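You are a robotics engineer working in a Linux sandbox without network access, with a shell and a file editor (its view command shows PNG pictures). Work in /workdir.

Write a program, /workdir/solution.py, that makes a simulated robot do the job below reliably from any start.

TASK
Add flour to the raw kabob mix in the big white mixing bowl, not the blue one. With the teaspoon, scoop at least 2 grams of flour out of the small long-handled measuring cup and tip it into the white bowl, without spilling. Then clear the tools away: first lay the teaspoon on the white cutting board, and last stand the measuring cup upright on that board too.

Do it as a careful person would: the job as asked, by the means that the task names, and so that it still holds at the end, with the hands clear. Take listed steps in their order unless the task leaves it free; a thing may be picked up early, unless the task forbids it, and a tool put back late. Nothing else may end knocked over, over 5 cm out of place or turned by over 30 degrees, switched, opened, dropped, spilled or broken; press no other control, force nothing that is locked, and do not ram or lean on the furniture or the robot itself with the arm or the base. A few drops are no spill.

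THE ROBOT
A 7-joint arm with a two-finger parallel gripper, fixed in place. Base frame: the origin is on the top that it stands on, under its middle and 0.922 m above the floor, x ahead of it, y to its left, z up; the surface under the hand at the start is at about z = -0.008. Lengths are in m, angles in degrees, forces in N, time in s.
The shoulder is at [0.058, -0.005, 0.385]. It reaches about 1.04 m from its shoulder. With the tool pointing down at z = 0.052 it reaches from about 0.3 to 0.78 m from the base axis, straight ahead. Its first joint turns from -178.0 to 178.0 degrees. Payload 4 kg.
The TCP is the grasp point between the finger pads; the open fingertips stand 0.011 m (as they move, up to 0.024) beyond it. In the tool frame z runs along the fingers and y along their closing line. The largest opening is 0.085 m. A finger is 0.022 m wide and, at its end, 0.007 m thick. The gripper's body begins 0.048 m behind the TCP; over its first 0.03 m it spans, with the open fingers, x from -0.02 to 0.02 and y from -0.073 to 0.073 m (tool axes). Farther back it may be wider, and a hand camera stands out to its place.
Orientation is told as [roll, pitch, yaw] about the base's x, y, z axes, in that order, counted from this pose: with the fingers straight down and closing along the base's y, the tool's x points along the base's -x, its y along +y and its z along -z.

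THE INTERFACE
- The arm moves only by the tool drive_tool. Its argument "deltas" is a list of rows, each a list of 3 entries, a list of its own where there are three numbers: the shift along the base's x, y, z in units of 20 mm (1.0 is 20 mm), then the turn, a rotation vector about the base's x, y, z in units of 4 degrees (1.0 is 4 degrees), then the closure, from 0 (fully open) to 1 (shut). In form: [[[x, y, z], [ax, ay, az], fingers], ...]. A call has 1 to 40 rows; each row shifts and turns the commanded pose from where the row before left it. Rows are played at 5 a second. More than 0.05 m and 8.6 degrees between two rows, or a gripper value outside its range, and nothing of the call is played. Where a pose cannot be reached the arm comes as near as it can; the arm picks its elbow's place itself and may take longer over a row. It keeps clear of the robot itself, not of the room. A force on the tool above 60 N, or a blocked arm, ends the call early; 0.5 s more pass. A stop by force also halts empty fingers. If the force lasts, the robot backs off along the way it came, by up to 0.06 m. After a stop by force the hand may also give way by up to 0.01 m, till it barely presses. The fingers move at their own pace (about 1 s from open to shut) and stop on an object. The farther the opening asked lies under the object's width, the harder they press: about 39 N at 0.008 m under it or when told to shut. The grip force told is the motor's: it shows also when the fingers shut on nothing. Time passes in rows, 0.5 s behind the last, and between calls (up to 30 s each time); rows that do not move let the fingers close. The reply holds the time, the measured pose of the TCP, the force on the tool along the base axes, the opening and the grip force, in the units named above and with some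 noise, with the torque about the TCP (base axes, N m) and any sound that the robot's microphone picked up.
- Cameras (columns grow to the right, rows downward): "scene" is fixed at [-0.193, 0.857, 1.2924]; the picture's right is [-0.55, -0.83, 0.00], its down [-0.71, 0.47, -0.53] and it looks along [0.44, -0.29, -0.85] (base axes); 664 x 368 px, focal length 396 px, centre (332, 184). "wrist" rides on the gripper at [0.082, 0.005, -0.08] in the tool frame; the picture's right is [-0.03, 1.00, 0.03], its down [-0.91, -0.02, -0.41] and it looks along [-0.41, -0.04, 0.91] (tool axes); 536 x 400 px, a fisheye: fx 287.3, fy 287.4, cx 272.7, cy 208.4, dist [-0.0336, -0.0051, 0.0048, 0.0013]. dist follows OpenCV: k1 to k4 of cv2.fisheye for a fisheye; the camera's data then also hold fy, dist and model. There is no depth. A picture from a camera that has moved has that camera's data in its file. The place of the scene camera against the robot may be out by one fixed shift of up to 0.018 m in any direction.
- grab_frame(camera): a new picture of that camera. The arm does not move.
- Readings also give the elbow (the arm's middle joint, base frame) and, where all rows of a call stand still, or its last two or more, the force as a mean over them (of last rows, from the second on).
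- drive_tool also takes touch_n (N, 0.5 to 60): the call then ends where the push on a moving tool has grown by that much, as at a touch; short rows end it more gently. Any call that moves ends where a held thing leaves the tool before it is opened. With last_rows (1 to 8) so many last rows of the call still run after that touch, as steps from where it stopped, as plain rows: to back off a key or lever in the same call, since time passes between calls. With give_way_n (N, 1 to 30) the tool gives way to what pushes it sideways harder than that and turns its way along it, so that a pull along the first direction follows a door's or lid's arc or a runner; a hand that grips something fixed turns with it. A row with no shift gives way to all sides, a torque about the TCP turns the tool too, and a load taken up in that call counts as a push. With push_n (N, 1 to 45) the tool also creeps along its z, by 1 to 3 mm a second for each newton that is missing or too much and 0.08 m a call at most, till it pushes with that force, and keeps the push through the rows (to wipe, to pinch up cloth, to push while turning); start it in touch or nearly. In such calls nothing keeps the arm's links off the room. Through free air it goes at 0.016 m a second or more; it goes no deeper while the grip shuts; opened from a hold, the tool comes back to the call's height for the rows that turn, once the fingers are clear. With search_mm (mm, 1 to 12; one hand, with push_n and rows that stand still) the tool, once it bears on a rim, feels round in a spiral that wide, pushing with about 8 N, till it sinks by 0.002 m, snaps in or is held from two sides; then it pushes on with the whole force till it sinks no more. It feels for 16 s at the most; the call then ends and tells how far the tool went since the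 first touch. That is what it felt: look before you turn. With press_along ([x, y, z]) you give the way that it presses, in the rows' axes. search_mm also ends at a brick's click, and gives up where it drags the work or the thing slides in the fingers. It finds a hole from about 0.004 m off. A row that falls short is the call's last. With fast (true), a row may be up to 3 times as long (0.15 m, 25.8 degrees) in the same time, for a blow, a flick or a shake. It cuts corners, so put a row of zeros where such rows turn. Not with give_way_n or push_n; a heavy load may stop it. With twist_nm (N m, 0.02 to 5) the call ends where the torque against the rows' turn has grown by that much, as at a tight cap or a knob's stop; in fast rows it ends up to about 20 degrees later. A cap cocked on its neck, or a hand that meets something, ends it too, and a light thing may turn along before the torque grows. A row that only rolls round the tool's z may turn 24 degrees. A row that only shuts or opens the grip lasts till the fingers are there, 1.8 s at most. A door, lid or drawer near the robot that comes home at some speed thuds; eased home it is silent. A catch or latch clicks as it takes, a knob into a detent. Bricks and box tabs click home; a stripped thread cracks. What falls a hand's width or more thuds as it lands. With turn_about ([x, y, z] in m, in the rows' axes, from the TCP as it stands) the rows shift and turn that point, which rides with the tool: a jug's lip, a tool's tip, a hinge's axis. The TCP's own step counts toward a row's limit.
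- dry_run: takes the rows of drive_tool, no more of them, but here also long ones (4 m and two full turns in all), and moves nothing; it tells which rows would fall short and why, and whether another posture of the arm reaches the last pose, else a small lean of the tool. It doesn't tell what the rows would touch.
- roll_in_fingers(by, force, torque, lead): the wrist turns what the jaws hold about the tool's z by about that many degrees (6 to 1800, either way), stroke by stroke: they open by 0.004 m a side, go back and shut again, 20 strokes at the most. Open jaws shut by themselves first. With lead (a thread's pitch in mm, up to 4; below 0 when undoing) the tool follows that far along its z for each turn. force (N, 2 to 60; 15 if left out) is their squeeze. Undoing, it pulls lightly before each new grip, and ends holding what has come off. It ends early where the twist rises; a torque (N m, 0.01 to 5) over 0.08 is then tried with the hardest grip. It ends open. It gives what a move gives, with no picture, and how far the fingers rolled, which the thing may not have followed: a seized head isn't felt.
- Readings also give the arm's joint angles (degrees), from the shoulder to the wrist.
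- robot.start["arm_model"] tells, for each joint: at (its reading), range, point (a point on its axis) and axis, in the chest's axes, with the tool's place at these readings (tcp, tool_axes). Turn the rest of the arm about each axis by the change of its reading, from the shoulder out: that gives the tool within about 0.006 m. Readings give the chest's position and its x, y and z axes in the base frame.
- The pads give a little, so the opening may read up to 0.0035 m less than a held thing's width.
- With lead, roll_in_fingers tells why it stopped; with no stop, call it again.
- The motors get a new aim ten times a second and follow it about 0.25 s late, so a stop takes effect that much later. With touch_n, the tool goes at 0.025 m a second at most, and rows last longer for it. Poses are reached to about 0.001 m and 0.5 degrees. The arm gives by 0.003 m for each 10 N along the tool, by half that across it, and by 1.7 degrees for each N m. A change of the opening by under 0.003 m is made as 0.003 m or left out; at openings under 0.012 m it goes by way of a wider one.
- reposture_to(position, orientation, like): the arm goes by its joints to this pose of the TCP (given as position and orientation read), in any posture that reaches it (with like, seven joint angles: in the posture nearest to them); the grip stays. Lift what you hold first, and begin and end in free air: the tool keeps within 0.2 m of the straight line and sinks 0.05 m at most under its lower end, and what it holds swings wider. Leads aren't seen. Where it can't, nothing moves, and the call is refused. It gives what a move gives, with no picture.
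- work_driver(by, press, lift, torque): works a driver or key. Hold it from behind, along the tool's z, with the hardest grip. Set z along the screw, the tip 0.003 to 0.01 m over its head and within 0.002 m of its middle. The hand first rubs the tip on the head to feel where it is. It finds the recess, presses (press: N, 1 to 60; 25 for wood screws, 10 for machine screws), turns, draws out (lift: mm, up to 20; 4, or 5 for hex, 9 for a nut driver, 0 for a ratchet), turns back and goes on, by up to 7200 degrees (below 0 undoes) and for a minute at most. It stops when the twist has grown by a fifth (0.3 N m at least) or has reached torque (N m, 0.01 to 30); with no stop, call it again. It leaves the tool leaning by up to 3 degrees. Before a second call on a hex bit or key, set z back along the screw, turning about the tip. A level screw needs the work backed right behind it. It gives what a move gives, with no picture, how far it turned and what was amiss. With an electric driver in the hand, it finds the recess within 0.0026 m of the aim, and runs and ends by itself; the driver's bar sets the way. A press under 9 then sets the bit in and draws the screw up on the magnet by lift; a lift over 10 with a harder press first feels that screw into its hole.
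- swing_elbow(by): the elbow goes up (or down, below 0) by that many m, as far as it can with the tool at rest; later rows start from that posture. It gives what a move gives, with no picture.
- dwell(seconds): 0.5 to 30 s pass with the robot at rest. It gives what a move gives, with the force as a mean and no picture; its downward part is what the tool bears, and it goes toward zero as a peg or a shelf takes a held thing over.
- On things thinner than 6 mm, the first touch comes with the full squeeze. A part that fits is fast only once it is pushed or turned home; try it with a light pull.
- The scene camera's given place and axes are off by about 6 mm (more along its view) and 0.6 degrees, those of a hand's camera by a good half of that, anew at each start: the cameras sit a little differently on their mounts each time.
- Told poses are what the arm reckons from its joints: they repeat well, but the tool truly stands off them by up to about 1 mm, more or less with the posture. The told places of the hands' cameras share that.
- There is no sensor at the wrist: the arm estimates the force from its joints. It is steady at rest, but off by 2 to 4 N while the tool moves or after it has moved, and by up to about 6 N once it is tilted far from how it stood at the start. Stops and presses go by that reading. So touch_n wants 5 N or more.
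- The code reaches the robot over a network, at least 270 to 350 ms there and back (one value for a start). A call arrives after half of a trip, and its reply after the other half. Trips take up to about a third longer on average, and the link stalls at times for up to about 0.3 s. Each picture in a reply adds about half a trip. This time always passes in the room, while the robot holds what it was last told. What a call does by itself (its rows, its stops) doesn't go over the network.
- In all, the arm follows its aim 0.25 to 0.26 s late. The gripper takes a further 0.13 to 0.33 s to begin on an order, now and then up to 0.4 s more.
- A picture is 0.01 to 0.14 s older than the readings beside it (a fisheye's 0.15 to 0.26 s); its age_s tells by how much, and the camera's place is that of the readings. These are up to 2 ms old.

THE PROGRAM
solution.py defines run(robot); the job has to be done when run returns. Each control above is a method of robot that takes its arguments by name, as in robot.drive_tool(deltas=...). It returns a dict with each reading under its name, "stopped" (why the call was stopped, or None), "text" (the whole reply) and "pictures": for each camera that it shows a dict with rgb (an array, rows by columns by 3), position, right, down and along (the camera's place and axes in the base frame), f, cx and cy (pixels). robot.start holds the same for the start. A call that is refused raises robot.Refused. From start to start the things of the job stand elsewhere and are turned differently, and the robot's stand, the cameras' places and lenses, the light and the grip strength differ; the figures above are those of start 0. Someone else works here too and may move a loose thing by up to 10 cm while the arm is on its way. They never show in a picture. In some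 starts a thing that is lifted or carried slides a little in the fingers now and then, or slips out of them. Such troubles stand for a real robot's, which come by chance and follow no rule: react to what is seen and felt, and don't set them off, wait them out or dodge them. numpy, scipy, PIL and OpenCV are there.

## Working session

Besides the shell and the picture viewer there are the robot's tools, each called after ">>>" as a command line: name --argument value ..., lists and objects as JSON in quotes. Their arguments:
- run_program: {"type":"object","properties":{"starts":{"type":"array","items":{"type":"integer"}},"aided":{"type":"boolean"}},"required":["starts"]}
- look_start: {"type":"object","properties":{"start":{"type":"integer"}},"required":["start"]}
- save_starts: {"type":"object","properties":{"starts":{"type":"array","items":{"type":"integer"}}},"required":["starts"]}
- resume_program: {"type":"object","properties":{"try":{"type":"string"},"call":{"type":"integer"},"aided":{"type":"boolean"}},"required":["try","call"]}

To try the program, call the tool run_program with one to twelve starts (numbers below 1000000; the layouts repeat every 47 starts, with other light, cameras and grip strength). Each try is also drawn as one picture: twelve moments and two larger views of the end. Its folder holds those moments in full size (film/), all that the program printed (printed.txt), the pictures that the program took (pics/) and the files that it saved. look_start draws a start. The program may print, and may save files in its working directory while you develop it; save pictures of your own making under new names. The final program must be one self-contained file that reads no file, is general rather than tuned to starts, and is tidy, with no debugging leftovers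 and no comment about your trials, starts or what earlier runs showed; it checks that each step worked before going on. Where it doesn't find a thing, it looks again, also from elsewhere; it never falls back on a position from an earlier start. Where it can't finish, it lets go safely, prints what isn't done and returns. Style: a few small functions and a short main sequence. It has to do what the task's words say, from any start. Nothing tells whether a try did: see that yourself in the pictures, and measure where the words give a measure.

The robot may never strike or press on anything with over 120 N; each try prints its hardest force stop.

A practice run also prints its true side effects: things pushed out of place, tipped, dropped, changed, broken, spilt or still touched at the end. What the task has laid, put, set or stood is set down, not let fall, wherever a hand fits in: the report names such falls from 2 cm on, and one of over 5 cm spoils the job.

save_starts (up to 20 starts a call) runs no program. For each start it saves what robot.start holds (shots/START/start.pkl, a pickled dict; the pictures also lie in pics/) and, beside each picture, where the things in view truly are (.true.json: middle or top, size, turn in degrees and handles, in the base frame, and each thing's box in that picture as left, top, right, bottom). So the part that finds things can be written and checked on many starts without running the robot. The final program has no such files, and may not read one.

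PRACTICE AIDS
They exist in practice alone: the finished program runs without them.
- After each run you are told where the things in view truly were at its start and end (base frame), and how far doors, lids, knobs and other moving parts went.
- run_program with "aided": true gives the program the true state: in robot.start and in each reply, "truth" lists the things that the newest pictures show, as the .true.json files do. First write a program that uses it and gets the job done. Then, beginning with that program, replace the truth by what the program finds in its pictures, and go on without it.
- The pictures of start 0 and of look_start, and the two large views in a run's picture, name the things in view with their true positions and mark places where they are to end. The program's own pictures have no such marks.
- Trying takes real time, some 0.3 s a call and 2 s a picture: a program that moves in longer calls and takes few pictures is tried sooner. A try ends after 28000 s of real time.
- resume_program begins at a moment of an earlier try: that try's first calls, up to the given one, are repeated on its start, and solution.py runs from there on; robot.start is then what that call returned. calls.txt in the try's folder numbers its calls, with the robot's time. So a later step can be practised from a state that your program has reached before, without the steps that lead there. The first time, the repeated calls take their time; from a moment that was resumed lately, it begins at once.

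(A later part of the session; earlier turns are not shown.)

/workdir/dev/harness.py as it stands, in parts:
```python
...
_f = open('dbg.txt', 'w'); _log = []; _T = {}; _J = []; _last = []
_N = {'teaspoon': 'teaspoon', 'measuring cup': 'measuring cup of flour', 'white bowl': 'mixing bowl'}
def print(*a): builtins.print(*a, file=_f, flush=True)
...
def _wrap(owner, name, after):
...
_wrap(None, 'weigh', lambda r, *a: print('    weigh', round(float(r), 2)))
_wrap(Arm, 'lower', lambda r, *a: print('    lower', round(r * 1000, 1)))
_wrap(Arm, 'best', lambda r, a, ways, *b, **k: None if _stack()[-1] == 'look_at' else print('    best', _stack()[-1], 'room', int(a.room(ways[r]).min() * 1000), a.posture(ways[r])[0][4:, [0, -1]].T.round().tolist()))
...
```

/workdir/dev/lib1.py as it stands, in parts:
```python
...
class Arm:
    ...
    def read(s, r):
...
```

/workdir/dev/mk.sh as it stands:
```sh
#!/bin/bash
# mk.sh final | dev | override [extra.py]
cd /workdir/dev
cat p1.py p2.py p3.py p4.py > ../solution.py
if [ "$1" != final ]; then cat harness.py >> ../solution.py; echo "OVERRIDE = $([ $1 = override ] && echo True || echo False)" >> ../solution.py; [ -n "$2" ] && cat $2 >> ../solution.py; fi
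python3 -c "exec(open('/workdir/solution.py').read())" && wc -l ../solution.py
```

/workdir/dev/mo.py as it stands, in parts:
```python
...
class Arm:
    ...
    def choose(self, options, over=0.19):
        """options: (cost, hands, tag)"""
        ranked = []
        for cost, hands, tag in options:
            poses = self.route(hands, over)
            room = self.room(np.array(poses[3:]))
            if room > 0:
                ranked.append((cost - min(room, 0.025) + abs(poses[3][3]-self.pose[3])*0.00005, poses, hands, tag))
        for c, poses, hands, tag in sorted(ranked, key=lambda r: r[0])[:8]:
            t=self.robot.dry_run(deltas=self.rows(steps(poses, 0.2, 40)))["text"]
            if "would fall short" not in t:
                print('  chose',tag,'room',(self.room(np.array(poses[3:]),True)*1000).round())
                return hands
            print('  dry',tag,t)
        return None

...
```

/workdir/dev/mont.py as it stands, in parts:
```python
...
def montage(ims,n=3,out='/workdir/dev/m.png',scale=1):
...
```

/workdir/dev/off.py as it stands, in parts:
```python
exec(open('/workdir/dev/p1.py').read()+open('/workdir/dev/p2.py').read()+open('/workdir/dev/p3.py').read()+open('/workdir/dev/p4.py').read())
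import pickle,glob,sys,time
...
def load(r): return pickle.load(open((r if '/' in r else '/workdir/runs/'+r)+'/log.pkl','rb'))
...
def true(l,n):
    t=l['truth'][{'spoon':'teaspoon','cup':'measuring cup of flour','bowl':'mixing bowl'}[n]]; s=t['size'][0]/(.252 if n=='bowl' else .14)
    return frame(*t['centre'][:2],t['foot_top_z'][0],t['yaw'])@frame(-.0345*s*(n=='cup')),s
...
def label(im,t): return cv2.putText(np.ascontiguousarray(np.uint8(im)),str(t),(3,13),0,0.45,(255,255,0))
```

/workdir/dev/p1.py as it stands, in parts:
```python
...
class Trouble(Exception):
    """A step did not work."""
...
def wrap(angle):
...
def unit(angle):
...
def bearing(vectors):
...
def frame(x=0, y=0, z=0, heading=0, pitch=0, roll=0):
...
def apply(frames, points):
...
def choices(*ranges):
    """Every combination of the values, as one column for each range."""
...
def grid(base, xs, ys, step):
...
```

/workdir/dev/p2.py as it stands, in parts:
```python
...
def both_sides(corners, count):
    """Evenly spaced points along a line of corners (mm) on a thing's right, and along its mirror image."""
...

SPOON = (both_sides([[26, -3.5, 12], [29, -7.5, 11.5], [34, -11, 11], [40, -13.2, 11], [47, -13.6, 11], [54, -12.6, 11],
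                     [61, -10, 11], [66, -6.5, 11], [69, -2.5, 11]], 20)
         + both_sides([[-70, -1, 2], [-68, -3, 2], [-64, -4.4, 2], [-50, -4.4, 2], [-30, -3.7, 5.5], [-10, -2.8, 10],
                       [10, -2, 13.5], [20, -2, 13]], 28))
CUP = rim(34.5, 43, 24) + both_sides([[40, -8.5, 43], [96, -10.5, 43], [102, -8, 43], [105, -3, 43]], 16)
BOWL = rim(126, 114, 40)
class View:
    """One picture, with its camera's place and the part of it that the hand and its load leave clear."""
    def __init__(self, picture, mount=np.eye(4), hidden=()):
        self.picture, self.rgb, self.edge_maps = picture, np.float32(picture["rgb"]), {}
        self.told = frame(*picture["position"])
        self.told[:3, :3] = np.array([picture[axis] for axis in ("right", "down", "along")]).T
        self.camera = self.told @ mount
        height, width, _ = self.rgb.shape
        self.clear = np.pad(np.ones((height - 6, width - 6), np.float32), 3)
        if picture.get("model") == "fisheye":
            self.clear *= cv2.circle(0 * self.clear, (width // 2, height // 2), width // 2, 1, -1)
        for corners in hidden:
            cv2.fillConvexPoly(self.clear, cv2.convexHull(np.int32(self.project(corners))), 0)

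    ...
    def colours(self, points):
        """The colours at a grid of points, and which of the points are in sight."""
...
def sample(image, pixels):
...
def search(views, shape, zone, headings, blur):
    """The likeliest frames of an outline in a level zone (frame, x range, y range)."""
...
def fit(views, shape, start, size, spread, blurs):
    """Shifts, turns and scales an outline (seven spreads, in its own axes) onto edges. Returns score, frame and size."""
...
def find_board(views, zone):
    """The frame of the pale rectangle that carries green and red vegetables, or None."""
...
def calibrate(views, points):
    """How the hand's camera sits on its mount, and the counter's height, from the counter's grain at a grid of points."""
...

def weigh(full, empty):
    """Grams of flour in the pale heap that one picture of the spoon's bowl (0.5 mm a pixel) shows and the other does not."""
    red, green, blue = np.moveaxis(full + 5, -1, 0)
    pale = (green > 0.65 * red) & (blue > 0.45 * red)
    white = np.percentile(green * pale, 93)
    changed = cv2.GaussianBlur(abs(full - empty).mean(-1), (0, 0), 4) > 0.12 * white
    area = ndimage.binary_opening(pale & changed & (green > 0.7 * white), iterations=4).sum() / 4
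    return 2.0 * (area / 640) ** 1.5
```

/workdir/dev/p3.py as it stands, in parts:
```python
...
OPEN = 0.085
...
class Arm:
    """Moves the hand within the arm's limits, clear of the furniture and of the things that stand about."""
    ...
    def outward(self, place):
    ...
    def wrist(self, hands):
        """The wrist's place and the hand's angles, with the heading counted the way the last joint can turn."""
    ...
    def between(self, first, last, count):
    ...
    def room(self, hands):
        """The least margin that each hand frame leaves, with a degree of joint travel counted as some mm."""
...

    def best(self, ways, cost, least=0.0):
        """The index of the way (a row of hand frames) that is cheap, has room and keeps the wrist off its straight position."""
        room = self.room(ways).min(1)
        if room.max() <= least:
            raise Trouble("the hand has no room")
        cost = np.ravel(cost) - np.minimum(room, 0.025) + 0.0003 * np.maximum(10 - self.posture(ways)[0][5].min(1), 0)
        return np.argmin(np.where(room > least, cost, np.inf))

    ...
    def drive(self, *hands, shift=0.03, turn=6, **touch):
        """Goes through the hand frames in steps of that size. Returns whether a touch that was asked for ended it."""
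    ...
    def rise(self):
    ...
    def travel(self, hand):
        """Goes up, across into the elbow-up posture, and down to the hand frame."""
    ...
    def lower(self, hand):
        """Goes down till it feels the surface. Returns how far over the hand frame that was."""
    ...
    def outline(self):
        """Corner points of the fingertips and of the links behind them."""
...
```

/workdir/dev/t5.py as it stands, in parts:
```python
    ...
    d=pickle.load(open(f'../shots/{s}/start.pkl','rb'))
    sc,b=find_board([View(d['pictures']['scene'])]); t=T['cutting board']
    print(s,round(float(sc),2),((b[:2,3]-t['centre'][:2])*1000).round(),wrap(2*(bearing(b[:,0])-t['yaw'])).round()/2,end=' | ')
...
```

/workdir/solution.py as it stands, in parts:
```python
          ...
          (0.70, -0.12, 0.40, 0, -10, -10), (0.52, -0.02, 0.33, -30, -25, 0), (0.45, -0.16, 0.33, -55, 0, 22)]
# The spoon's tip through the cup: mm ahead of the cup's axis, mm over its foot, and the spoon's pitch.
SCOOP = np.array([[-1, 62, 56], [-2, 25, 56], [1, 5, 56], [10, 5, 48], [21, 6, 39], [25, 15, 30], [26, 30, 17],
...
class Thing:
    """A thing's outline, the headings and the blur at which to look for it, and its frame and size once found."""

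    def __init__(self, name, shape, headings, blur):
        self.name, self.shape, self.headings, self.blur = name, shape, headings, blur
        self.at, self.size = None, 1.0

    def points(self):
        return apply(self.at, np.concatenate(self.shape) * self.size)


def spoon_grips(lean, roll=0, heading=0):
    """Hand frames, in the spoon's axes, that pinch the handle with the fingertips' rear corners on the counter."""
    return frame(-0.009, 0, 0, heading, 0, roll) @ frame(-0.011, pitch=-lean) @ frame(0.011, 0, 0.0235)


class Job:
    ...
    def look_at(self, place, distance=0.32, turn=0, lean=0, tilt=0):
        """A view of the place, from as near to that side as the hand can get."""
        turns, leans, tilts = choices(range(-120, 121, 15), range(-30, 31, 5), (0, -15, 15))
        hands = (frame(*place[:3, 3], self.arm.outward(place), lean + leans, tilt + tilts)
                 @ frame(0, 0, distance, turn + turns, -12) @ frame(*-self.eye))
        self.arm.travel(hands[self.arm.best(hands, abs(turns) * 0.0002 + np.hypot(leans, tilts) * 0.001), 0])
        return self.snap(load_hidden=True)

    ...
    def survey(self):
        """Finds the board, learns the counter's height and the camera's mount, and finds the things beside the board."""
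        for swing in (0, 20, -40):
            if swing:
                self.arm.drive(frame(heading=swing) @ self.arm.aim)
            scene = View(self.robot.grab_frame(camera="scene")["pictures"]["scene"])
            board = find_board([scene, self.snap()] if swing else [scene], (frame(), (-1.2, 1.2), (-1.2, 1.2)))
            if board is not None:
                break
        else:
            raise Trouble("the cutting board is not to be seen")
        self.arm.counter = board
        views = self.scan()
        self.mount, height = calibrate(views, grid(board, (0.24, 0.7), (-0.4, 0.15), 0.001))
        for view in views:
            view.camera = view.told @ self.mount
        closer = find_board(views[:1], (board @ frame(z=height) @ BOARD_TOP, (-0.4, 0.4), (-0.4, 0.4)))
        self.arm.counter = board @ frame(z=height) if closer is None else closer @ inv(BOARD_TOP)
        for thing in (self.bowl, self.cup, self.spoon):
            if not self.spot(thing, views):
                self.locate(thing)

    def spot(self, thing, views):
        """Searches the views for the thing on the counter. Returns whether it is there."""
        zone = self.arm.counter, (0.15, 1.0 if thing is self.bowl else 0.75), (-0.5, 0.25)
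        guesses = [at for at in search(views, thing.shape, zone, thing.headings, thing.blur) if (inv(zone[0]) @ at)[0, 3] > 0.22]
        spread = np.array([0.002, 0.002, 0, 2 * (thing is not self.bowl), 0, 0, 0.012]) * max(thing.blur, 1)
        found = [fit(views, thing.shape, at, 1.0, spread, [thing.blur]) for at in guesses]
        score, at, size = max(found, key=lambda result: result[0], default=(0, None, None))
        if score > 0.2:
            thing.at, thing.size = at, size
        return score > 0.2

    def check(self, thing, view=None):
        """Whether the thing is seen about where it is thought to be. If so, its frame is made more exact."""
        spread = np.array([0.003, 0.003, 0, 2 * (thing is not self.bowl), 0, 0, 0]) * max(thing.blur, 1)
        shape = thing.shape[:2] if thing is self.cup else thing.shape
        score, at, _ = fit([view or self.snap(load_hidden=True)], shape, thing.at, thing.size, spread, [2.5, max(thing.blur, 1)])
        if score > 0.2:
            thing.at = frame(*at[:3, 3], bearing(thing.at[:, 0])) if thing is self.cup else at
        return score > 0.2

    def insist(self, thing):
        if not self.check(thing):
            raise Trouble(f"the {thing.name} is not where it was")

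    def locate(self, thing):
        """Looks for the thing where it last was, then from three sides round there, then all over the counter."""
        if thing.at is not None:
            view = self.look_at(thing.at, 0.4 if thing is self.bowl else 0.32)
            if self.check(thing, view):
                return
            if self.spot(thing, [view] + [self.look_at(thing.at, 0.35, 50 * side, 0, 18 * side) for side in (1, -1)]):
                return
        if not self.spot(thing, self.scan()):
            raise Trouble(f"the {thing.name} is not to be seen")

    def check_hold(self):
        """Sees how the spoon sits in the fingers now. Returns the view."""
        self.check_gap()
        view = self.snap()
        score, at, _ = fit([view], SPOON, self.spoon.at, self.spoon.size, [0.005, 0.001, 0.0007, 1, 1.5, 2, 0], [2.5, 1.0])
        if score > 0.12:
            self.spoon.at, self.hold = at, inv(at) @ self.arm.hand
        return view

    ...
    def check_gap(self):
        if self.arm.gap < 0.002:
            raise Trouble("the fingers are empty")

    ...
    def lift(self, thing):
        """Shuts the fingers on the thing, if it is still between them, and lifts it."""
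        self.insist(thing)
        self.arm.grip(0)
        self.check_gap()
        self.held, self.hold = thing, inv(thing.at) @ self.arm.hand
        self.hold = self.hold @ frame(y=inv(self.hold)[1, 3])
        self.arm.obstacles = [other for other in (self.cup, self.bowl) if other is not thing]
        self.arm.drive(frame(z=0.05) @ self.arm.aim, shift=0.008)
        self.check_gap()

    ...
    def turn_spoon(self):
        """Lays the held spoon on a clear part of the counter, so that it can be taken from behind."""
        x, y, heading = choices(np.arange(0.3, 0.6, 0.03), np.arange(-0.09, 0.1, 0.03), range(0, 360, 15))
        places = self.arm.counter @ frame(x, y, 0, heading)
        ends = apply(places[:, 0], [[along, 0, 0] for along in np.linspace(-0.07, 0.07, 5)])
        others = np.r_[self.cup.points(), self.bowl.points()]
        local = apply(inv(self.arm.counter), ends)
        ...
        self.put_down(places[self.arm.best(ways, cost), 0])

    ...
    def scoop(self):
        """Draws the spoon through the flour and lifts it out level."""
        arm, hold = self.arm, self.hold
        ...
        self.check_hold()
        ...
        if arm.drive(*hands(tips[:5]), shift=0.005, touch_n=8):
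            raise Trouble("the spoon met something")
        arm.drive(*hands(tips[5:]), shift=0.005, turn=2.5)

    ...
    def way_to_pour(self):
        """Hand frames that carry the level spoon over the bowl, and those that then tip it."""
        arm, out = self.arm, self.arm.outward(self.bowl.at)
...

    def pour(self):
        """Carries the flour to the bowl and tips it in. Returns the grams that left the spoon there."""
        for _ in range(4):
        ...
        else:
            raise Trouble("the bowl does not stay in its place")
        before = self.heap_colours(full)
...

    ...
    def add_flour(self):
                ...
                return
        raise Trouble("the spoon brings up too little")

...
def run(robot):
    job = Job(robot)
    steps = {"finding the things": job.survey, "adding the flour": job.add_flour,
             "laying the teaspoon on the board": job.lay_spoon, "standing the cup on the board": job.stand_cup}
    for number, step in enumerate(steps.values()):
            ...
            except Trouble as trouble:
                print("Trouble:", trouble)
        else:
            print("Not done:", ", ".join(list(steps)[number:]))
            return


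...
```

View /workdir/dev/m.png

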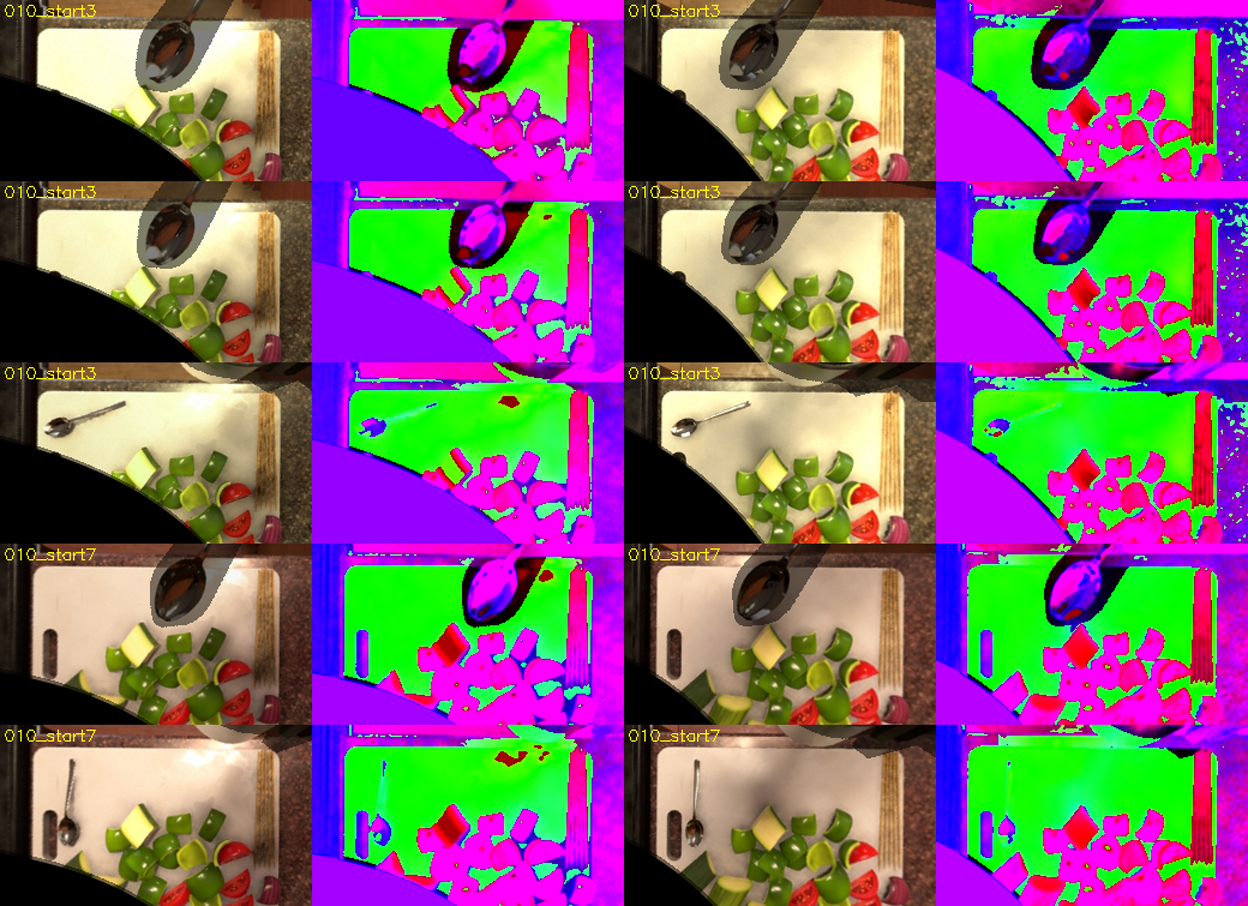

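```bash
cd /workdir/dev && python3 - <<'E'
s=open('p2.py').read()
old=s[s.index("SPOON = ("):s.index("         + both_sides([[-70")]
s=s.replace(old,'''SPOON = (both_sides([[25, -3.5, 12], [28, -7.5, 11.5], [33, -11.2, 11], [39, -13.4, 11], [46, -14, 11], [54, -13.1, 11],
                     [61, -10.6, 11], [66, -7.4, 11], [69.3, -3.5, 11], [70, -0.5, 11]], 22)
''')
s=s.replace("def weigh(",'''def plain(view, points):
    """Which points of a 2 mm grid the view shows, and which of them look pale and smooth."""
    rgb, seen = view.colours(points)
    seen = ndimage.binary_erosion(seen, iterations=3, border_value=1)
    shade = cv2.GaussianBlur(np.log(rgb + 15), (0, 0), 0.8)
    rough = cv2.morphologyEx(shade, cv2.MORPH_GRADIENT, np.ones((3, 3))).max(-1)
    return seen, seen & (rough < 0.1) & (shade[..., 2] > np.percentile(shade[..., 2], 90) - 0.9)


class Board:
    """The bare part of the cutting board's top, as the views show it."""
    STEP, HALF = 0.002, np.array([0.26, 0.2])

    def __init__(self, top, views):
        self.top, self.points = top, grid(top, *zip(-self.HALF, self.HALF), self.STEP)
        seen, smooth = map(np.array, zip(*(plain(view, self.points) for view in views)))
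        patches, count = ndimage.label(ndimage.binary_opening(seen.any(0) & (smooth == seen).all(0), iterations=5))
        if not count:
            raise Trouble("no bare board is to be seen")
        self.bare = patches == np.bincount(patches[patches > 0]).argmax()
        self.open = self.bare.copy()
        self.open[:np.argmax(self.bare.sum(1) > 0.1 / self.STEP) + 8] = True

    def depth(self, area, points):
        """How far the points lie inside an area: the bare one, or the open one, which goes on past the front edge."""
        inside = (ndimage.distance_transform_edt(area) - ndimage.distance_transform_edt(~area)) * self.STEP
        return sample(np.float32(inside), np.float32((apply(inv(self.top), points)[..., :2] + self.HALF) / self.STEP))

    def is_unchanged(self, view):
        seen, smooth = plain(view, self.points)
        return (smooth & self.bare).sum() >= 0.7 * (seen & self.bare).sum()


def weigh(''').replace("2.0 * (area","3.4 * (area")
open('p2.py','w').write(s)
E
cat > p4.py <<'E'
# ---------------------------------------------------------------- the job

GRAMS = 3.5
BOARD_TOP = frame(z=0.011)
APPROACH = frame(z=np.array([0.05, 0]))
# Where the counter is looked at (board axes), from how far, and with what turn, lean and tilt of the camera.
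SURVEY = [(0.08, -0.02, 0.42, 70, -10, 0), (0.36, -0.04, 0.33, 45, 0, 22), (0.42, -0.22, 0.33, 30, 15, -22),
          (0.70, -0.12, 0.40, 0, -10, -10), (0.52, -0.02, 0.33, -30, -25, 0), (0.45, -0.16, 0.33, -55, 0, 22)]
# The spoon's tip through the cup: mm ahead of the cup's axis, mm over its foot, and the spoon's pitch.
SCOOP = np.array([[-3, 62, 58], [-4, 25, 60], [-3, 4, 60], [10, 4, 49], [23, 4, 39], [26, 15, 30], [28, 30, 17],
                  [28, 48, 2], [20, 66, -5]])


class Thing:
    """A thing's outline, the headings and the blur at which to look for it, and its frame and size once found."""

    def __init__(self, name, shape, headings, blur):
        self.name, self.shape, self.headings, self.blur = name, shape, headings, blur
        self.at, self.size = None, 1.0

    def points(self):
        return apply(self.at, np.concatenate(self.shape) * self.size)


def spoon_grips(lean, roll=0, heading=0):
    """Hand frames, in the spoon's axes, that pinch the handle with the fingertips' rear corners on the counter."""
    return frame(-0.009, 0, 0, heading, 0, roll) @ frame(-0.011, pitch=-lean) @ frame(0.011, 0, 0.0235)


class Job:
    def __init__(self, robot):
        self.robot, self.arm = robot, Arm(robot)
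        self.spoon = Thing("teaspoon", SPOON, range(0, 360, 3), 0.75)
        self.cup = Thing("measuring cup", CUP, range(0, 360, 3), 1.0)
        self.bowl = Thing("white bowl", BOWL, [0], 2.5)
        self.arm.obstacles = [self.cup, self.bowl]
        self.eye, = apply(inv(self.arm.hand), [robot.start["pictures"]["wrist"]["position"]])
        self.mount, self.held, self.hold, self.grams = np.eye(4), None, None, 0.0

    # Looking

    def snap(self, load_hidden=True):
        hidden = self.arm.outline()
        if self.held:
            self.held.at = self.arm.hand @ inv(self.hold)
            if load_hidden:
                hidden.append(np.concatenate([self.held.points() + 0.006 * unit(angle) for angle in range(0, 360, 90)]))
        return View(self.robot.grab_frame(camera="wrist")["pictures"]["wrist"], self.mount, hidden)

    def look_at(self, place, distance=0.32, turn=0, lean=0, tilt=0):
        """A view of the place, from as near to that side as the hand can get."""
        turns, leans, tilts = choices(range(-120, 121, 15), range(-30, 31, 5), (0, -15, 15))
        hands = (frame(*place[:3, 3], self.arm.outward(place), lean + leans, tilt + tilts)
                 @ frame(0, 0, distance, turn + turns, -12) @ frame(*-self.eye))
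        self.arm.travel(hands[self.arm.best(hands, abs(turns) * 0.0002 + np.hypot(leans, tilts) * 0.001), 0])
        return self.snap()

    def scan(self):
        return [self.look_at(self.arm.counter @ frame(x, y), *how) for x, y, *how in SURVEY]

    def survey(self):
        """Finds the board, learns the counter's height and the camera's mount, and finds the things beside the board."""
        for swing in (0, 20, -40):
            if swing:
                self.arm.drive(frame(heading=swing) @ self.arm.aim)
            scene = View(self.robot.grab_frame(camera="scene")["pictures"]["scene"])
            board = find_board([scene, self.snap()] if swing else [scene], (frame(), (-1.2, 1.2), (-1.2, 1.2)))
            if board is not None:
                break
        else:
            raise Trouble("the cutting board is not to be seen")
        self.arm.counter = board
        views = self.scan()
        self.mount, height = calibrate(views, grid(board, (0.24, 0.7), (-0.4, 0.15), 0.001))
        for view in views:
            view.camera = view.told @ self.mount
        closer = find_board(views[:1], (board @ frame(z=height) @ BOARD_TOP, (-0.4, 0.4), (-0.4, 0.4)))
        self.arm.counter = board @ frame(z=height) if closer is None else closer @ inv(BOARD_TOP)
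        for thing in (self.bowl, self.cup, self.spoon):
            if not self.spot(thing, views):
                self.seek(thing)

    def spot(self, thing, views):
        """Searches the views for the thing on the counter. Returns whether it is there."""
        zone = self.arm.counter, (0.15, 1.0 if thing is self.bowl else 0.75), (-0.5, 0.25)
        guesses = [at for at in search(views, thing.shape, zone, thing.headings, thing.blur) if (inv(zone[0]) @ at)[0, 3] > 0.22]
        spread = np.array([0.002, 0.002, 0, 2 * (thing is not self.bowl), 0, 0, 0.012]) * max(thing.blur, 1)
        found = [fit(views, thing.shape, at, 1.0, spread, [thing.blur]) for at in guesses]
        score, at, size = max(found, key=lambda result: result[0], default=(0, None, None))
        if score > 0.2:
            thing.at, thing.size = at, size
        return score > 0.2

    def check(self, thing, view):
        """Whether the thing is seen about where it is thought to be. If so, its frame is made more exact."""
        spread = np.array([0.003, 0.003, 0, 2 * (thing is self.spoon), 0, 0, 0]) * max(thing.blur, 1)
        shape = thing.shape[:2] if thing is self.cup else thing.shape
        score, at, _ = fit([view], shape, thing.at, thing.size, spread, [2.5, max(thing.blur, 1)])
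        if score > 0.15:
            thing.at = at
        return score > 0.15

    def insist(self, thing):
        if not self.check(thing, self.snap()):
            raise Trouble(f"the {thing.name} is not where it was")

    def seek(self, thing):
        """Looks for the thing from three sides of its last place, and then all over the counter."""
        if thing.at is not None:
            last = frame(*thing.at[:2, 3], self.arm.counter[2, 3], self.arm.outward(thing.at))
            if self.spot(thing, [self.look_at(last @ frame(y=0.08 * side), 0.36, 30 * side, 0, 15 * side) for side in (1, 0, -1)]):
                return
        if not self.spot(thing, self.scan()):
            raise Trouble(f"the {thing.name} is not to be seen")

    def sight(self, *things):
        """Makes sure from above that one thing, or two side by side, are still there, and seeks what is not."""
        middle = np.mean([thing.at for thing in things], 0)
        middle[2, 3] = self.arm.counter[2, 3]
        apart = things[-1].at[:3, 3] - things[0].at[:3, 3]
        turn = wrap(2 * (bearing(apart) + 90 - self.arm.outward(middle))) / 2 if len(things) > 1 else 0
        view = self.look_at(middle, 0.32 + 0.15 * norm(apart), turn)
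        for thing in things:
            if not self.check(thing, view):
                self.seek(thing)

    def check_hold(self):
        """Sees how the spoon sits in the fingers now."""
        self.check_gap()
        view = self.snap(load_hidden=False)
        score, at, _ = fit([view], SPOON, self.spoon.at, self.spoon.size, [0.005, 0.001, 0.0007, 1, 1.5, 2, 0], [2.5, 1.0])
        if score > 0.12:
            self.spoon.at, self.hold = at, inv(at) @ self.arm.hand

    def see_board(self):
        top = self.arm.counter @ BOARD_TOP
        return Board(top, [self.look_at(top @ frame(x, -0.07), 0.34, -15) for x in (0.1, -0.08)])

    # Taking and putting down

    def check_gap(self):
        if self.arm.gap < 0.002:
            raise Trouble("the fingers are empty")

    def reach_for(self, thing, grip):
        """Brings the open hand over the thing, looks again, and returns the hand frame for the grip."""
        self.arm.travel(APPROACH[0] @ thing.at @ grip)
        self.insist(thing)
        return thing.at @ grip

    def lift(self, thing):
        """Shuts the fingers on the thing, if it is still between them, and lifts it."""
        self.insist(thing)
        self.arm.grip(0)
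        self.check_gap()
        hold = inv(thing.at) @ self.arm.hand
        self.held, self.hold = thing, hold @ frame(y=inv(hold)[1, 3])
        self.arm.obstacles = [other for other in (self.cup, self.bowl) if other is not thing]
        self.arm.drive(APPROACH[0] @ self.arm.aim, shift=0.008)
        self.check_gap()

    def let_go(self):
        self.arm.grip(self.arm.gap + 0.014)
        self.held, self.arm.obstacles = None, [self.cup, self.bowl]

    def put_down(self, place, board=None):
        """Sets the held thing down by feel, draws the fingers up and sees that it stays there."""
        thing, hand = self.held, place @ self.hold
        self.arm.travel(APPROACH[0] @ hand)
        self.check_gap()
        if board and not board.is_unchanged(self.snap()):
            raise Trouble("the board is not as it was")
        self.arm.drive(frame(z=0.025) @ hand, shift=0.012)
        self.arm.lower(hand)
        self.let_go()
        thing.at = place
        self.arm.drive(APPROACH[0] @ hand, shift=0.012)
        self.arm.grip(OPEN)
        self.insist(thing)

    def pinch_spoon(self, grips, cost):
        hand = self.reach_for(self.spoon, grips[self.arm.best(APPROACH @ self.spoon.at @ grips, cost), 0])
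        self.arm.grip(0.024)
        self.arm.drive(frame(z=0.018) @ hand, shift=0.012)
        if self.arm.lower(hand) > 0.004:
            raise Trouble("the fingers came down on something")
        self.arm.drive(frame(z=0.0007) @ self.arm.aim)
        self.lift(self.spoon)

    def turn_spoon(self):
        """Lays the held spoon on a clear part of the counter, so that it can be taken from behind."""
        x, y, heading = choices(np.arange(0.3, 0.6, 0.03), np.arange(-0.09, 0.1, 0.03), range(0, 360, 15))
        places = self.arm.counter @ frame(x, y, 0, heading)
        ends = apply(places[:, 0], [[along, 0, 0] for along in np.linspace(-0.07, 0.07, 5)])
        others = np.r_[self.cup.points(), self.bowl.points()]
        local = apply(inv(self.arm.counter), ends)
        clear = np.min([norm((ends[:, :, None] - others)[..., :2], axis=-1).min(-1) - 0.02, local[..., 0] - 0.24, local[..., 1] + 0.16], (0, 2))
        ways = np.concatenate([APPROACH @ places @ self.hold, APPROACH @ places @ spoon_grips(32)], 1)
        cost = 0.03 * norm(places[:, 0, :3, 3] - self.spoon.at[:3, 3], axis=1) - 2 * np.minimum(clear, 0.03)
        self.put_down(places[self.arm.best(ways, cost), 0])

    def take_spoon(self):
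        """Takes the spoon from behind with a leaning hand or, where the arm cannot do that, in any way."""
        self.sight(self.spoon)
        lean, roll = choices((28, 32, 36, 40), (0, -4, 4))
        if self.arm.room(APPROACH @ self.spoon.at @ spoon_grips(lean, roll)).min(1).max() > 0.002:
            self.pinch_spoon(spoon_grips(lean, roll), abs(lean - 32) * 0.001 + abs(roll) * 0.003)
        else:
            lean, roll, heading = choices((5, 15, 25, 35), (0, -6, 6, -12, 12), (0, 180))
            self.pinch_spoon(spoon_grips(lean, roll, heading), lean * 0.001 + abs(roll) * 0.003)

    def spoon_is_well_held(self):
        off = self.hold @ inv(spoon_grips(32))
        return abs(off[0, 3]) < 0.012 and abs(off[:3, :3] - np.eye(3)).max() < 0.25

    # Spooning

    def tip(self):
        """The hand's frame in the axes of the spoon's tip."""
        return frame(-0.07 * self.spoon.size, 0, -0.011) @ self.hold

    def scoop(self):
        """Draws the spoon through the flour and lifts it out level."""
        arm = self.arm
        turn, roll, swing = choices(range(-140, 141, 10), (0, 8, 16, 24), (0, 25))
        x, z, pitch = (np.interp(np.linspace(0, 8, 33), range(9), column) for column in SCOOP.T)
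        steep, side = np.clip(pitch / 35, 0, 1), np.sign(turn)
        tips = (frame(heading=arm.outward(self.cup.at) - bearing(self.cup.at[:, 0]) + turn - side * swing * (1 - steep))
                @ frame(x * self.cup.size / 1000, 0, z / 1000, 0, pitch) @ frame(z=-0.003, roll=-side * roll * steep) @ frame(z=0.003))
        tips = tips[arm.best(self.cup.at @ tips[:, ::4] @ self.tip(), roll * 0.0015 + swing * 0.0002)]
        arm.travel(self.cup.at @ tips[0] @ self.tip())
        self.check_hold()
        if not self.spoon_is_well_held():
            raise Trouble("the spoon has slid in the fingers")
        self.insist(self.cup)
        hands = self.cup.at @ tips @ self.tip()
        if arm.drive(*hands[:5], shift=0.005, touch_n=8):
            raise Trouble("the spoon met something")
        arm.drive(*hands[5:], shift=0.005, turn=2.5)

    def way_to_pour(self):
        """Hand frames that carry the level spoon over the bowl, and those that then tip it."""
        arm, out = self.arm, self.arm.outward(self.bowl.at)
        turn, roll, swing, short = choices(range(-140, 141, 20), (0, 30, -30, 60, -60), (0, 40, -40, 80, -80), (0, 0.03))
        share = np.linspace(0, 1, 9)
        height = np.interp(share, [0, 0.25, 0.6, 1], [0.165, 0.15, 0.105, 0.095])
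        pour = (frame(*self.bowl.at[:3, 3], out)
                @ frame(-short, 0, height, turn + swing * share, share * (83 - roll ** 2 / 225) - 5, roll * share) @ self.tip())
        raised = frame(z=pour[0, 0, 2, 3] - arm.aim[2, 3]) @ arm.aim
        carry = arm.between(raised, pour[:, 0], 6)
        cost = abs(roll) * 0.0002 + abs(swing) * 0.0001 + short * 0.3 + abs(arm.wrist(pour[:, :1]) - arm.wrist(raised))[..., 3] * 0.0001
        pour = pour[arm.best(np.concatenate([carry, pour], 1), cost)]
        return [raised, pour[0]], pour

    def pour(self):
        """Carries the flour to the bowl and tips it in. Returns the grams that left the spoon there."""
        for _ in range(4):
            carry, pour = self.way_to_pour()
            self.arm.drive(*carry, shift=0.014, turn=4)
            self.check_gap()
            view = self.snap()
            if self.check(self.bowl, view):
                break
            if not self.spot(self.bowl, [view]):
                self.seek(self.bowl)
        else:
            raise Trouble("the bowl does not stay in its place")
        full = self.heap_colours(view)
        self.arm.drive(*pour[1:], shift=0.012, turn=5)
        self.arm.drive(*pour[-2::-1])
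        self.check_gap()
        return weigh(full, self.heap_colours(self.snap()))

    def heap_colours(self, view):
        return view.colours(grid(self.spoon.at @ frame(z=0.016), (0.015, 0.08), (-0.018, 0.018), 0.0005))[0]

    # The steps

    def add_flour(self):
        for _ in range(10):
            if not self.held:
                self.take_spoon()
            elif not self.spoon_is_well_held():
                self.turn_spoon()
            else:
                self.sight(self.cup, self.bowl)
                self.scoop()
                self.grams += self.pour()
            if self.grams >= GRAMS:
                return
        raise Trouble("the spoon brings up too little")

    def lay_spoon(self):
        """Lays the spoon on bare board, toward the far end, which leaves the near end to the cup."""
        if not self.held:
            self.take_spoon()
        board = self.see_board()
        x, y, heading = choices(np.arange(-0.18, 0.14, 0.01), np.arange(-0.14, 0, 0.01), range(0, 360, 10))
        places = board.top @ frame(x, y, 0, heading)
        with_fingers = np.r_[np.concatenate(SPOON)[::4], [[-0.015, 0.02, 0], [-0.015, -0.02, 0]]]
        clear = board.depth(board.bare, apply(places[:, 0], with_fingers)).min(1)
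        cost = 0.1 * x[:, 0] - 3 * np.minimum(clear, 0.022)
        places, cost = places[clear > 0], cost[clear > 0]
        self.put_down(places[self.arm.best(APPROACH @ places @ self.hold, cost), 0], board)

    def plan_cup(self, board, grips):
        """The grip and the place on the board that leave most room round the cup's foot, its handle and the fingers."""
        x, y, heading = choices(np.arange(-0.14, 0.14, 0.02), np.arange(-0.14, -0.06, 0.006), range(0, 360, 15))
        places = board.top @ frame(x, y, 0, heading)
        clear = (board.depth(board.bare, apply(places[:, 0], [[0, 0, 0], [0.06, 0, 0], [0.095, 0, 0]])) - [0.03, 0.005, 0]).min(1)
        places, clear = places[clear > 0], clear[clear > 0]
        spot, grip = np.indices((len(places), len(grips))).reshape(2, -1)
        hands = places[spot] @ grips[grip]
        fingers = board.depth(board.open, apply(hands[:, 0], [[0, 0.042, -0.01], [0, -0.042, -0.01]])).min(1) - 0.006
        cost = 0.05 * norm(hands[:, 0, :2, 2], axis=1) - 3 * np.minimum(clear[spot], 0.018) - 2 * np.minimum(fingers, 0.012)
        best = self.arm.best(np.concatenate([self.cup.at @ grips[grip], hands], 1), cost)
        return grips[grip[best], 0], places[spot[best], 0]

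    def stand_cup(self):
        board = self.see_board()
        if self.held:
            _, place = self.plan_cup(board, self.hold[None, None])
        else:
            self.sight(self.cup)
            side, heading, lean = choices((0, 180), (0, -22, 22, -45, 45), range(-24, 25, 6))
            grip, place = self.plan_cup(board, frame(0, 0, 0.035, side + heading, lean))
            hand = self.reach_for(self.cup, grip)
            if self.arm.drive(frame(z=0.04) @ hand, hand, shift=0.005, touch_n=8):
                raise Trouble("the fingers came down on something")
            self.lift(self.cup)
        self.put_down(place, board)
        self.arm.rise()

    def recover(self):
        if self.arm.counter is not None and (not self.held or self.arm.gap < 0.002):
            self.snap()
            self.let_go()
            self.arm.rise()
            self.arm.grip(OPEN)


def run(robot):
    job = Job(robot)
    steps = {"finding the things": job.survey, "adding the flour": job.add_flour,
             "laying the teaspoon on the board": job.lay_spoon, "standing the cup on the board": job.stand_cup}
    for number, step in enumerate(steps.values()):
        for attempt in range(6):
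            try:
                if attempt:
                    job.recover()
                step()
                break
            except Trouble as trouble:
                print("Trouble:", trouble)
        else:
            print("Not done:", ", ".join(list(steps)[number:]))
            return
E
python3 - <<'E'
s=open('/workdir/dev/harness.py').read()
s=s.replace("_wrap(Arm, 'lower'","_wrap(Board, 'is_unchanged', lambda r, b, v: print('    unchanged', round((plain(v, b.points)[1] & b.bare).sum() / max(1, (plain(v, b.points)[0] & b.bare).sum()), 2), b.bare.sum()))\n_wrap(Arm, 'lower'")
open('/workdir/dev/harness.py','w').write(s)
s=open('/workdir/dev/p3.py').read()
s=s.replace('''    def best(self, ways, cost, least=0.0):''','''    def best(self, ways, cost):''').replace('''        room = self.room(ways).min(1)
        if room.max() <= least:''','''        room = self.room(ways).min(1) if len(ways) else np.zeros(1)
        if room.max() <= 0:''').replace("room > least","room > 0")
open('/workdir/dev/p3.py','w').write(s)
E
cat > tb.py <<'E'
from off import *
ims=[]
for r in sorted(glob.glob('../runs/'+sys.argv[1])):
    L=load(r); I=[i for i,l in enumerate(L) if 'free_board' in l['stack'] or 'see_board' in l['stack']]
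    for i in I[::2]:
        V=[view(l) for l in L[i:i+2]]; b=Board(L[i]['counter']@BOARD_TOP,V)
        im=V[1].colours(b.points)[0]; im[b.bare^ndimage.binary_erosion(b.bare)]=(0,0,255)
        ims.append(label(im,r[8:]))
montage(ims,6,scale=1.1)
E
python3 tb.py '010*'; ./mk.sh override
```

```text
858 ../solution.py
```

View /workdir/dev/m.png

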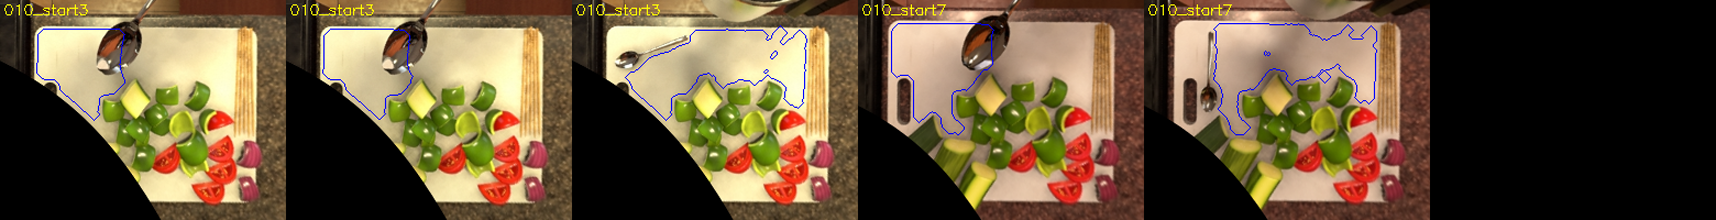

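```bash
cd /workdir/dev && sed -i 's/rough < 0.1)/rough < 0.2)/' p2.py && ./mk.sh override && cat > sm.sh <<'E'
#!/bin/bash
# short summary of dbg logs
for d in /workdir/runs/$1; do echo "== $(basename $d) $(grep -e END $d/dbg.txt | cut -c1-16) w:$(grep weigh $d/dbg.txt | awk '{printf " %s",$2}') low:$(grep lower $d/dbg.txt | awk '{printf " %s",$2}') unch:$(grep unchanged $d/dbg.txt | awk '{printf " %s",$2}') z:$(grep calib $d/dbg.txt | sed 's/.*\]//')"; awk '/^#/{h=$1" "$2} /Trouble|Not done|STOPPED|REFUSED|TEXT|!!!|Error|False|File/{print "  ",h,substr($0,1,170)}' $d/dbg.txt; done
E
chmod +x sm.sh
```

```text
858 ../solution.py
```

>>> run_program --starts '[1,2,13,18,27,33]' --aided true

```text
start 1: the program ran to its end; ended at 92 s after 42 calls; force stops 0; side effects: teaspoon is still touched; picture: runs/013_start1/film.png
truly, at the start (base frame, m): teaspoon middle [0.555, 0.627, -0.003], turned -120.0 degrees; measuring cup of flour middle [0.455, 0.412, 0.012], turned 149.0 degrees; mixing bowl middle [0.739, 0.234, 0.047], turned -169.0 degrees; cutting board middle [0.288, 0.869, -0.004], turned -39.0 degrees; pastry brush middle [0.508, 0.053, -0.004], turned 153.0 degrees; raw kabob mix middle [0.739, 0.234, 0.016]
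truly, at the end (base frame, m): teaspoon middle [0.511, 0.551, 0.047], turned -118.0 degrees; measuring cup of flour middle [0.455, 0.412, 0.012], turned 149.0 degrees; mixing bowl middle [0.739, 0.234, 0.047], turned -169.0 degrees; cutting board middle [0.288, 0.869, -0.004], turned -39.0 degrees; bamboo skewer middle [0.394, 0.705, 0.004], turned 50.0 degrees; bamboo skewer middle [0.391, 0.711, 0.004], turned 50.0 degrees; bamboo skewer middle [0.382, 0.711, 0.004], turned 51.0 degrees; bamboo skewer middle [0.379, 0.717, 0.004], turned 52.0 degrees; bamboo skewer middle [0.376, 0.724, 0.004], turned 53.0 degrees; piece of red onion middle [0.472, 0.812, 0.009], turned 61.0 degrees; tomato wedge middle [0.388, 0.798, 0.015], turned 121.0 degrees; piece of green pepper middle [0.335, 0.786, 0.014], turned -100.0 degrees; tomato wedge middle [0.429, 0.838, 0.015], turned -71.0 degrees; piece of red onion middle [0.509, 0.862, 0.009], turned 41.0 degrees; tomato wedge middle [0.456, 0.865, 0.015], turned -64.0 degrees; piece of green pepper middle [0.386, 0.858, 0.017], turned -73.0 degrees

start 2: the program ran to its end; ended at 163 s after 64 calls; force stops 0; side effects: none; picture: runs/013_start2/film.png
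truly, at the start (base frame, m): teaspoon middle [0.59, 0.416, -0.001], turned 37.0 degrees; measuring cup of flour middle [0.645, 0.229, 0.015], turned 41.0 degrees; mixing bowl middle [0.862, 0.058, 0.051], turned 74.0 degrees; cutting board middle [0.352, 0.677, -0.002], turned -50.0 degrees; piece of green pepper middle [0.348, 0.62, 0.013], turned -53.0 degrees; piece of green pepper middle [0.386, 0.577, 0.015], turned -112.0 degrees; short zucchini piece middle [0.31, 0.672, 0.016], turned -178.0 degrees; bamboo skewer middle [0.416, 0.501, 0.006], turned 41.0 degrees; piece of green pepper middle [0.359, 0.66, 0.017], turned -86.0 degrees; bamboo skewer middle [0.419, 0.493, 0.006], turned 41.0 degrees; bamboo skewer middle [0.421, 0.486, 0.006], turned 40.0 degrees; bamboo skewer middle [0.43, 0.484, 0.006], turned 39.0 degrees; bamboo skewer middle [0.433, 0.476, 0.006], turned 38.0 degrees; piece of green pepper middle [0.425, 0.593, 0.016], turned -115.0 degrees; piece of green pepper middle [0.355, 0.697, 0.023], turned -98.0 degrees; piece of green pepper middle [0.305, 0.718, 0.012], turned -57.0 degrees
truly, at the end (base frame, m): teaspoon middle [0.189, 0.735, 0.011], turned 18.0 degrees; measuring cup of flour middle [0.645, 0.229, 0.015], turned 41.0 degrees; mixing bowl middle [0.862, 0.058, 0.051], turned 74.0 degrees; cutting board middle [0.352, 0.677, -0.002], turned -50.0 degrees; bamboo skewer middle [0.433, 0.476, 0.006], turned 38.0 degrees; bamboo skewer middle [0.43, 0.484, 0.006], turned 39.0 degrees; raw kabob mix middle [0.861, 0.057, 0.018]; bamboo skewer middle [0.421, 0.486, 0.006], turned 40.0 degrees; bamboo skewer middle [0.419, 0.493, 0.006], turned 41.0 degrees; bamboo skewer middle [0.416, 0.501, 0.006], turned 41.0 degrees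; pastry brush middle [0.408, -0.167, -0.002], turned 93.0 degrees; piece of red onion middle [0.536, 0.571, 0.012], turned 50.0 degrees
EXCEPTION

start 13: the program ran to its end; ended at 910 s after 284 calls; force stops 0; side effects: spilled 4 ml or g; kabob mix is still touched; teaspoon was dropped, not set down; something was spilt; picture: runs/013_start13/film.png
truly, at the start (base frame, m): teaspoon middle [0.366, 0.297, 0.005], turned 48.0 degrees; measuring cup of flour middle [0.406, 0.181, 0.02], turned -131.0 degrees; mixing bowl middle [0.637, 0.084, 0.055], turned 124.0 degrees; cutting board middle [0.313, 0.738, 0.004], turned -47.0 degrees; piece of green pepper middle [0.314, 0.683, 0.018], turned -48.0 degrees; piece of green pepper middle [0.353, 0.644, 0.021], turned -108.0 degrees; short zucchini piece middle [0.274, 0.731, 0.021], turned -174.0 degrees; bamboo skewer middle [0.388, 0.573, 0.011], turned 45.0 degrees; bamboo skewer middle [0.391, 0.566, 0.011], turned 44.0 degrees; bamboo skewer middle [0.394, 0.559, 0.011], turned 43.0 degrees; bamboo skewer middle [0.402, 0.558, 0.011], turned 42.0 degrees; piece of green pepper middle [0.325, 0.719, 0.024], turned -79.0 degrees; bamboo skewer middle [0.405, 0.551, 0.011], turned 41.0 degrees; piece of green pepper middle [0.389, 0.661, 0.021], turned -111.0 degrees; piece of green pepper middle [0.315, 0.754, 0.029], turned -93.0 degrees; piece of green pepper middle [0.263, 0.774, 0.017], turned -56.0 degrees
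truly, at the end (base frame, m): teaspoon middle [0.651, 0.144, 0.087], turned -93.0 degrees; measuring cup of flour middle [0.444, 0.104, 0.02], turned -165.0 degrees; mixing bowl middle [0.64, 0.087, 0.055], turned 123.0 degrees; cutting board middle [0.313, 0.738, 0.004], turned -47.0 degrees; raw kabob mix middle [0.64, 0.086, 0.023]; pastry brush middle [0.399, -0.099, 0.003], turned 136.0 degrees; pillar candle middle [0.723, -0.16, 0.375], turned -68.0 degrees

start 18: the program ran to its end; ended at 293 s after 114 calls; force stops 0; side effects: none; picture: runs/013_start18/film.png
truly, at the start (base frame, m): teaspoon middle [0.546, 0.567, 0.006], turned 25.0 degrees; measuring cup of flour middle [0.515, 0.385, 0.021], turned 128.0 degrees; mixing bowl middle [0.826, 0.391, 0.055], turned 50.0 degrees; cutting board middle [0.336, 0.842, 0.005], turned -43.0 degrees; pastry brush middle [0.489, 0.058, 0.005], turned 100.0 degrees; pillar candle middle [0.791, -0.019, 0.359], turned -59.0 degrees
truly, at the end (base frame, m): teaspoon middle [0.211, 0.858, 0.018], turned 72.0 degrees; measuring cup of flour middle [0.3, 0.732, 0.032], turned -31.0 degrees; mixing bowl middle [0.826, 0.391, 0.055], turned 50.0 degrees; cutting board middle [0.336, 0.842, 0.005], turned -43.0 degrees; piece of green pepper middle [0.34, 0.788, 0.019], turned -45.0 degrees; short zucchini piece middle [0.297, 0.832, 0.023], turned -170.0 degrees; piece of green pepper middle [0.381, 0.752, 0.022], turned -104.0 degrees; piece of green pepper middle [0.345, 0.827, 0.024], turned -79.0 degrees; piece of green pepper middle [0.337, 0.861, 0.029], turned -90.0 degrees; piece of green pepper middle [0.367, 0.834, 0.019], turned -18.0 degrees; piece of green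 pepper middle [0.391, 0.809, 0.019], turned -68.0 degrees; piece of green pepper middle [0.417, 0.772, 0.022], turned -107.0 degrees; bamboo skewer middle [0.42, 0.684, 0.013], turned 49.0 degrees; piece of green pepper middle [0.286, 0.875, 0.019], turned -50.0 degrees; bamboo skewer middle [0.423, 0.677, 0.013], turned 48.0 degrees; bamboo skewer middle [0.426, 0.67, 0.013], turned 47.0 degrees

start 27: the program ran to its end; ended at 50 s after 39 calls; force stops 1, the hardest at 79 N; side effects: dish door is still touched; picture: runs/013_start27/film.png
truly, at the start (base frame, m): teaspoon middle [0.294, 0.398, 0.002], turned 147.0 degrees; measuring cup of flour middle [0.13, 0.268, 0.017], turned 157.0 degrees; mixing bowl middle [0.357, 0.028, 0.051], turned 12.0 degrees; cutting board middle [0.252, 0.727, 0.001], turned -84.0 degrees; piece of red onion middle [0.34, 0.545, 0.014], turned 16.0 degrees; bamboo skewer middle [0.213, 0.525, 0.009], turned 4.0 degrees; piece of red onion middle [0.4, 0.554, 0.014], turned -4.0 degrees; bamboo skewer middle [0.215, 0.532, 0.009], turned 5.0 degrees; bamboo skewer middle [0.209, 0.538, 0.009], turned 6.0 degrees; bamboo skewer middle [0.211, 0.546, 0.009], turned 7.0 degrees; tomato wedge middle [0.328, 0.597, 0.02], turned -116.0 degrees; bamboo skewer middle [0.213, 0.553, 0.009], turned 8.0 degrees; tomato wedge middle [0.273, 0.598, 0.02], turned 76.0 degrees; tomato wedge middle [0.366, 0.597, 0.02], turned -109.0 degrees; piece of green pepper middle [0.266, 0.621, 0.019], turned -148.0 degrees; piece of green pepper middle [0.313, 0.647, 0.022], turned -117.0 degrees
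truly, at the end (base frame, m): teaspoon middle [0.294, 0.398, 0.002], turned 147.0 degrees; measuring cup of flour middle [0.13, 0.268, 0.017], turned 157.0 degrees; mixing bowl middle [0.357, 0.028, 0.051], turned 12.0 degrees; cutting board middle [0.252, 0.727, 0.001], turned -84.0 degrees; piece of red onion middle [0.34, 0.545, 0.014], turned 16.0 degrees; bamboo skewer middle [0.213, 0.525, 0.009], turned 4.0 degrees; piece of red onion middle [0.4, 0.554, 0.014], turned -4.0 degrees; bamboo skewer middle [0.215, 0.532, 0.009], turned 5.0 degrees; bamboo skewer middle [0.209, 0.538, 0.009], turned 6.0 degrees; bamboo skewer middle [0.211, 0.546, 0.009], turned 7.0 degrees; tomato wedge middle [0.328, 0.597, 0.02], turned -116.0 degrees; bamboo skewer middle [0.213, 0.553, 0.009], turned 8.0 degrees; tomato wedge middle [0.273, 0.598, 0.02], turned 76.0 degrees; tomato wedge middle [0.366, 0.597, 0.02], turned -109.0 degrees; piece of green pepper middle [0.266, 0.621, 0.019], turned -148.0 degrees; piece of green pepper middle [0.313, 0.647, 0.022], turned -117.0 degrees

start 33: the program ran to its end; ended at 160 s after 65 calls; force stops 0; side effects: none; picture: runs/013_start33/film.png
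truly, at the start (base frame, m): teaspoon middle [0.467, 0.517, 0.003], turned 48.0 degrees; measuring cup of flour middle [0.615, 0.577, 0.018], turned 59.0 degrees; mixing bowl middle [0.761, 0.344, 0.053], turned -167.0 degrees; cutting board middle [0.244, 0.801, 0.001], turned -39.0 degrees; pastry brush middle [0.473, 0.006, 0.001], turned 109.0 degrees; pillar candle middle [0.782, -0.051, 0.373], turned 2.0 degrees; potted orchid middle [0.874, 0.083, 0.505], turned -57.0 degrees; bowl of cilantro chutney middle [0.507, -0.189, 0.025], turned -39.0 degrees
truly, at the end (base frame, m): teaspoon middle [0.097, 0.811, 0.014], turned 48.0 degrees; measuring cup of flour middle [0.616, 0.576, 0.018], turned 57.0 degrees; mixing bowl middle [0.761, 0.344, 0.053], turned -167.0 degrees; cutting board middle [0.244, 0.801, 0.001], turned -39.0 degrees; bamboo skewer middle [0.354, 0.629, 0.009], turned 50.0 degrees; raw kabob mix middle [0.761, 0.344, 0.022]; bamboo skewer middle [0.351, 0.636, 0.009], turned 51.0 degrees; bamboo skewer middle [0.342, 0.636, 0.009], turned 51.0 degrees; bamboo skewer middle [0.338, 0.642, 0.009], turned 52.0 degrees; piece of red onion middle [0.436, 0.742, 0.015], turned 62.0 degrees; bamboo skewer middle [0.335, 0.649, 0.009], turned 53.0 degrees; piece of red onion middle [0.476, 0.796, 0.015], turned 42.0 degrees; tomato wedge middle [0.349, 0.727, 0.02], turned 121.0 degrees; tomato wedge middle [0.391, 0.769, 0.02], turned -71.0 degrees; tomato wedge middle [0.42, 0.799, 0.02], turned -64.0 degrees; piece of green pepper middle [0.328, 0.738, 0.019], turned -102.0 degrees
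EXCEPTION
```

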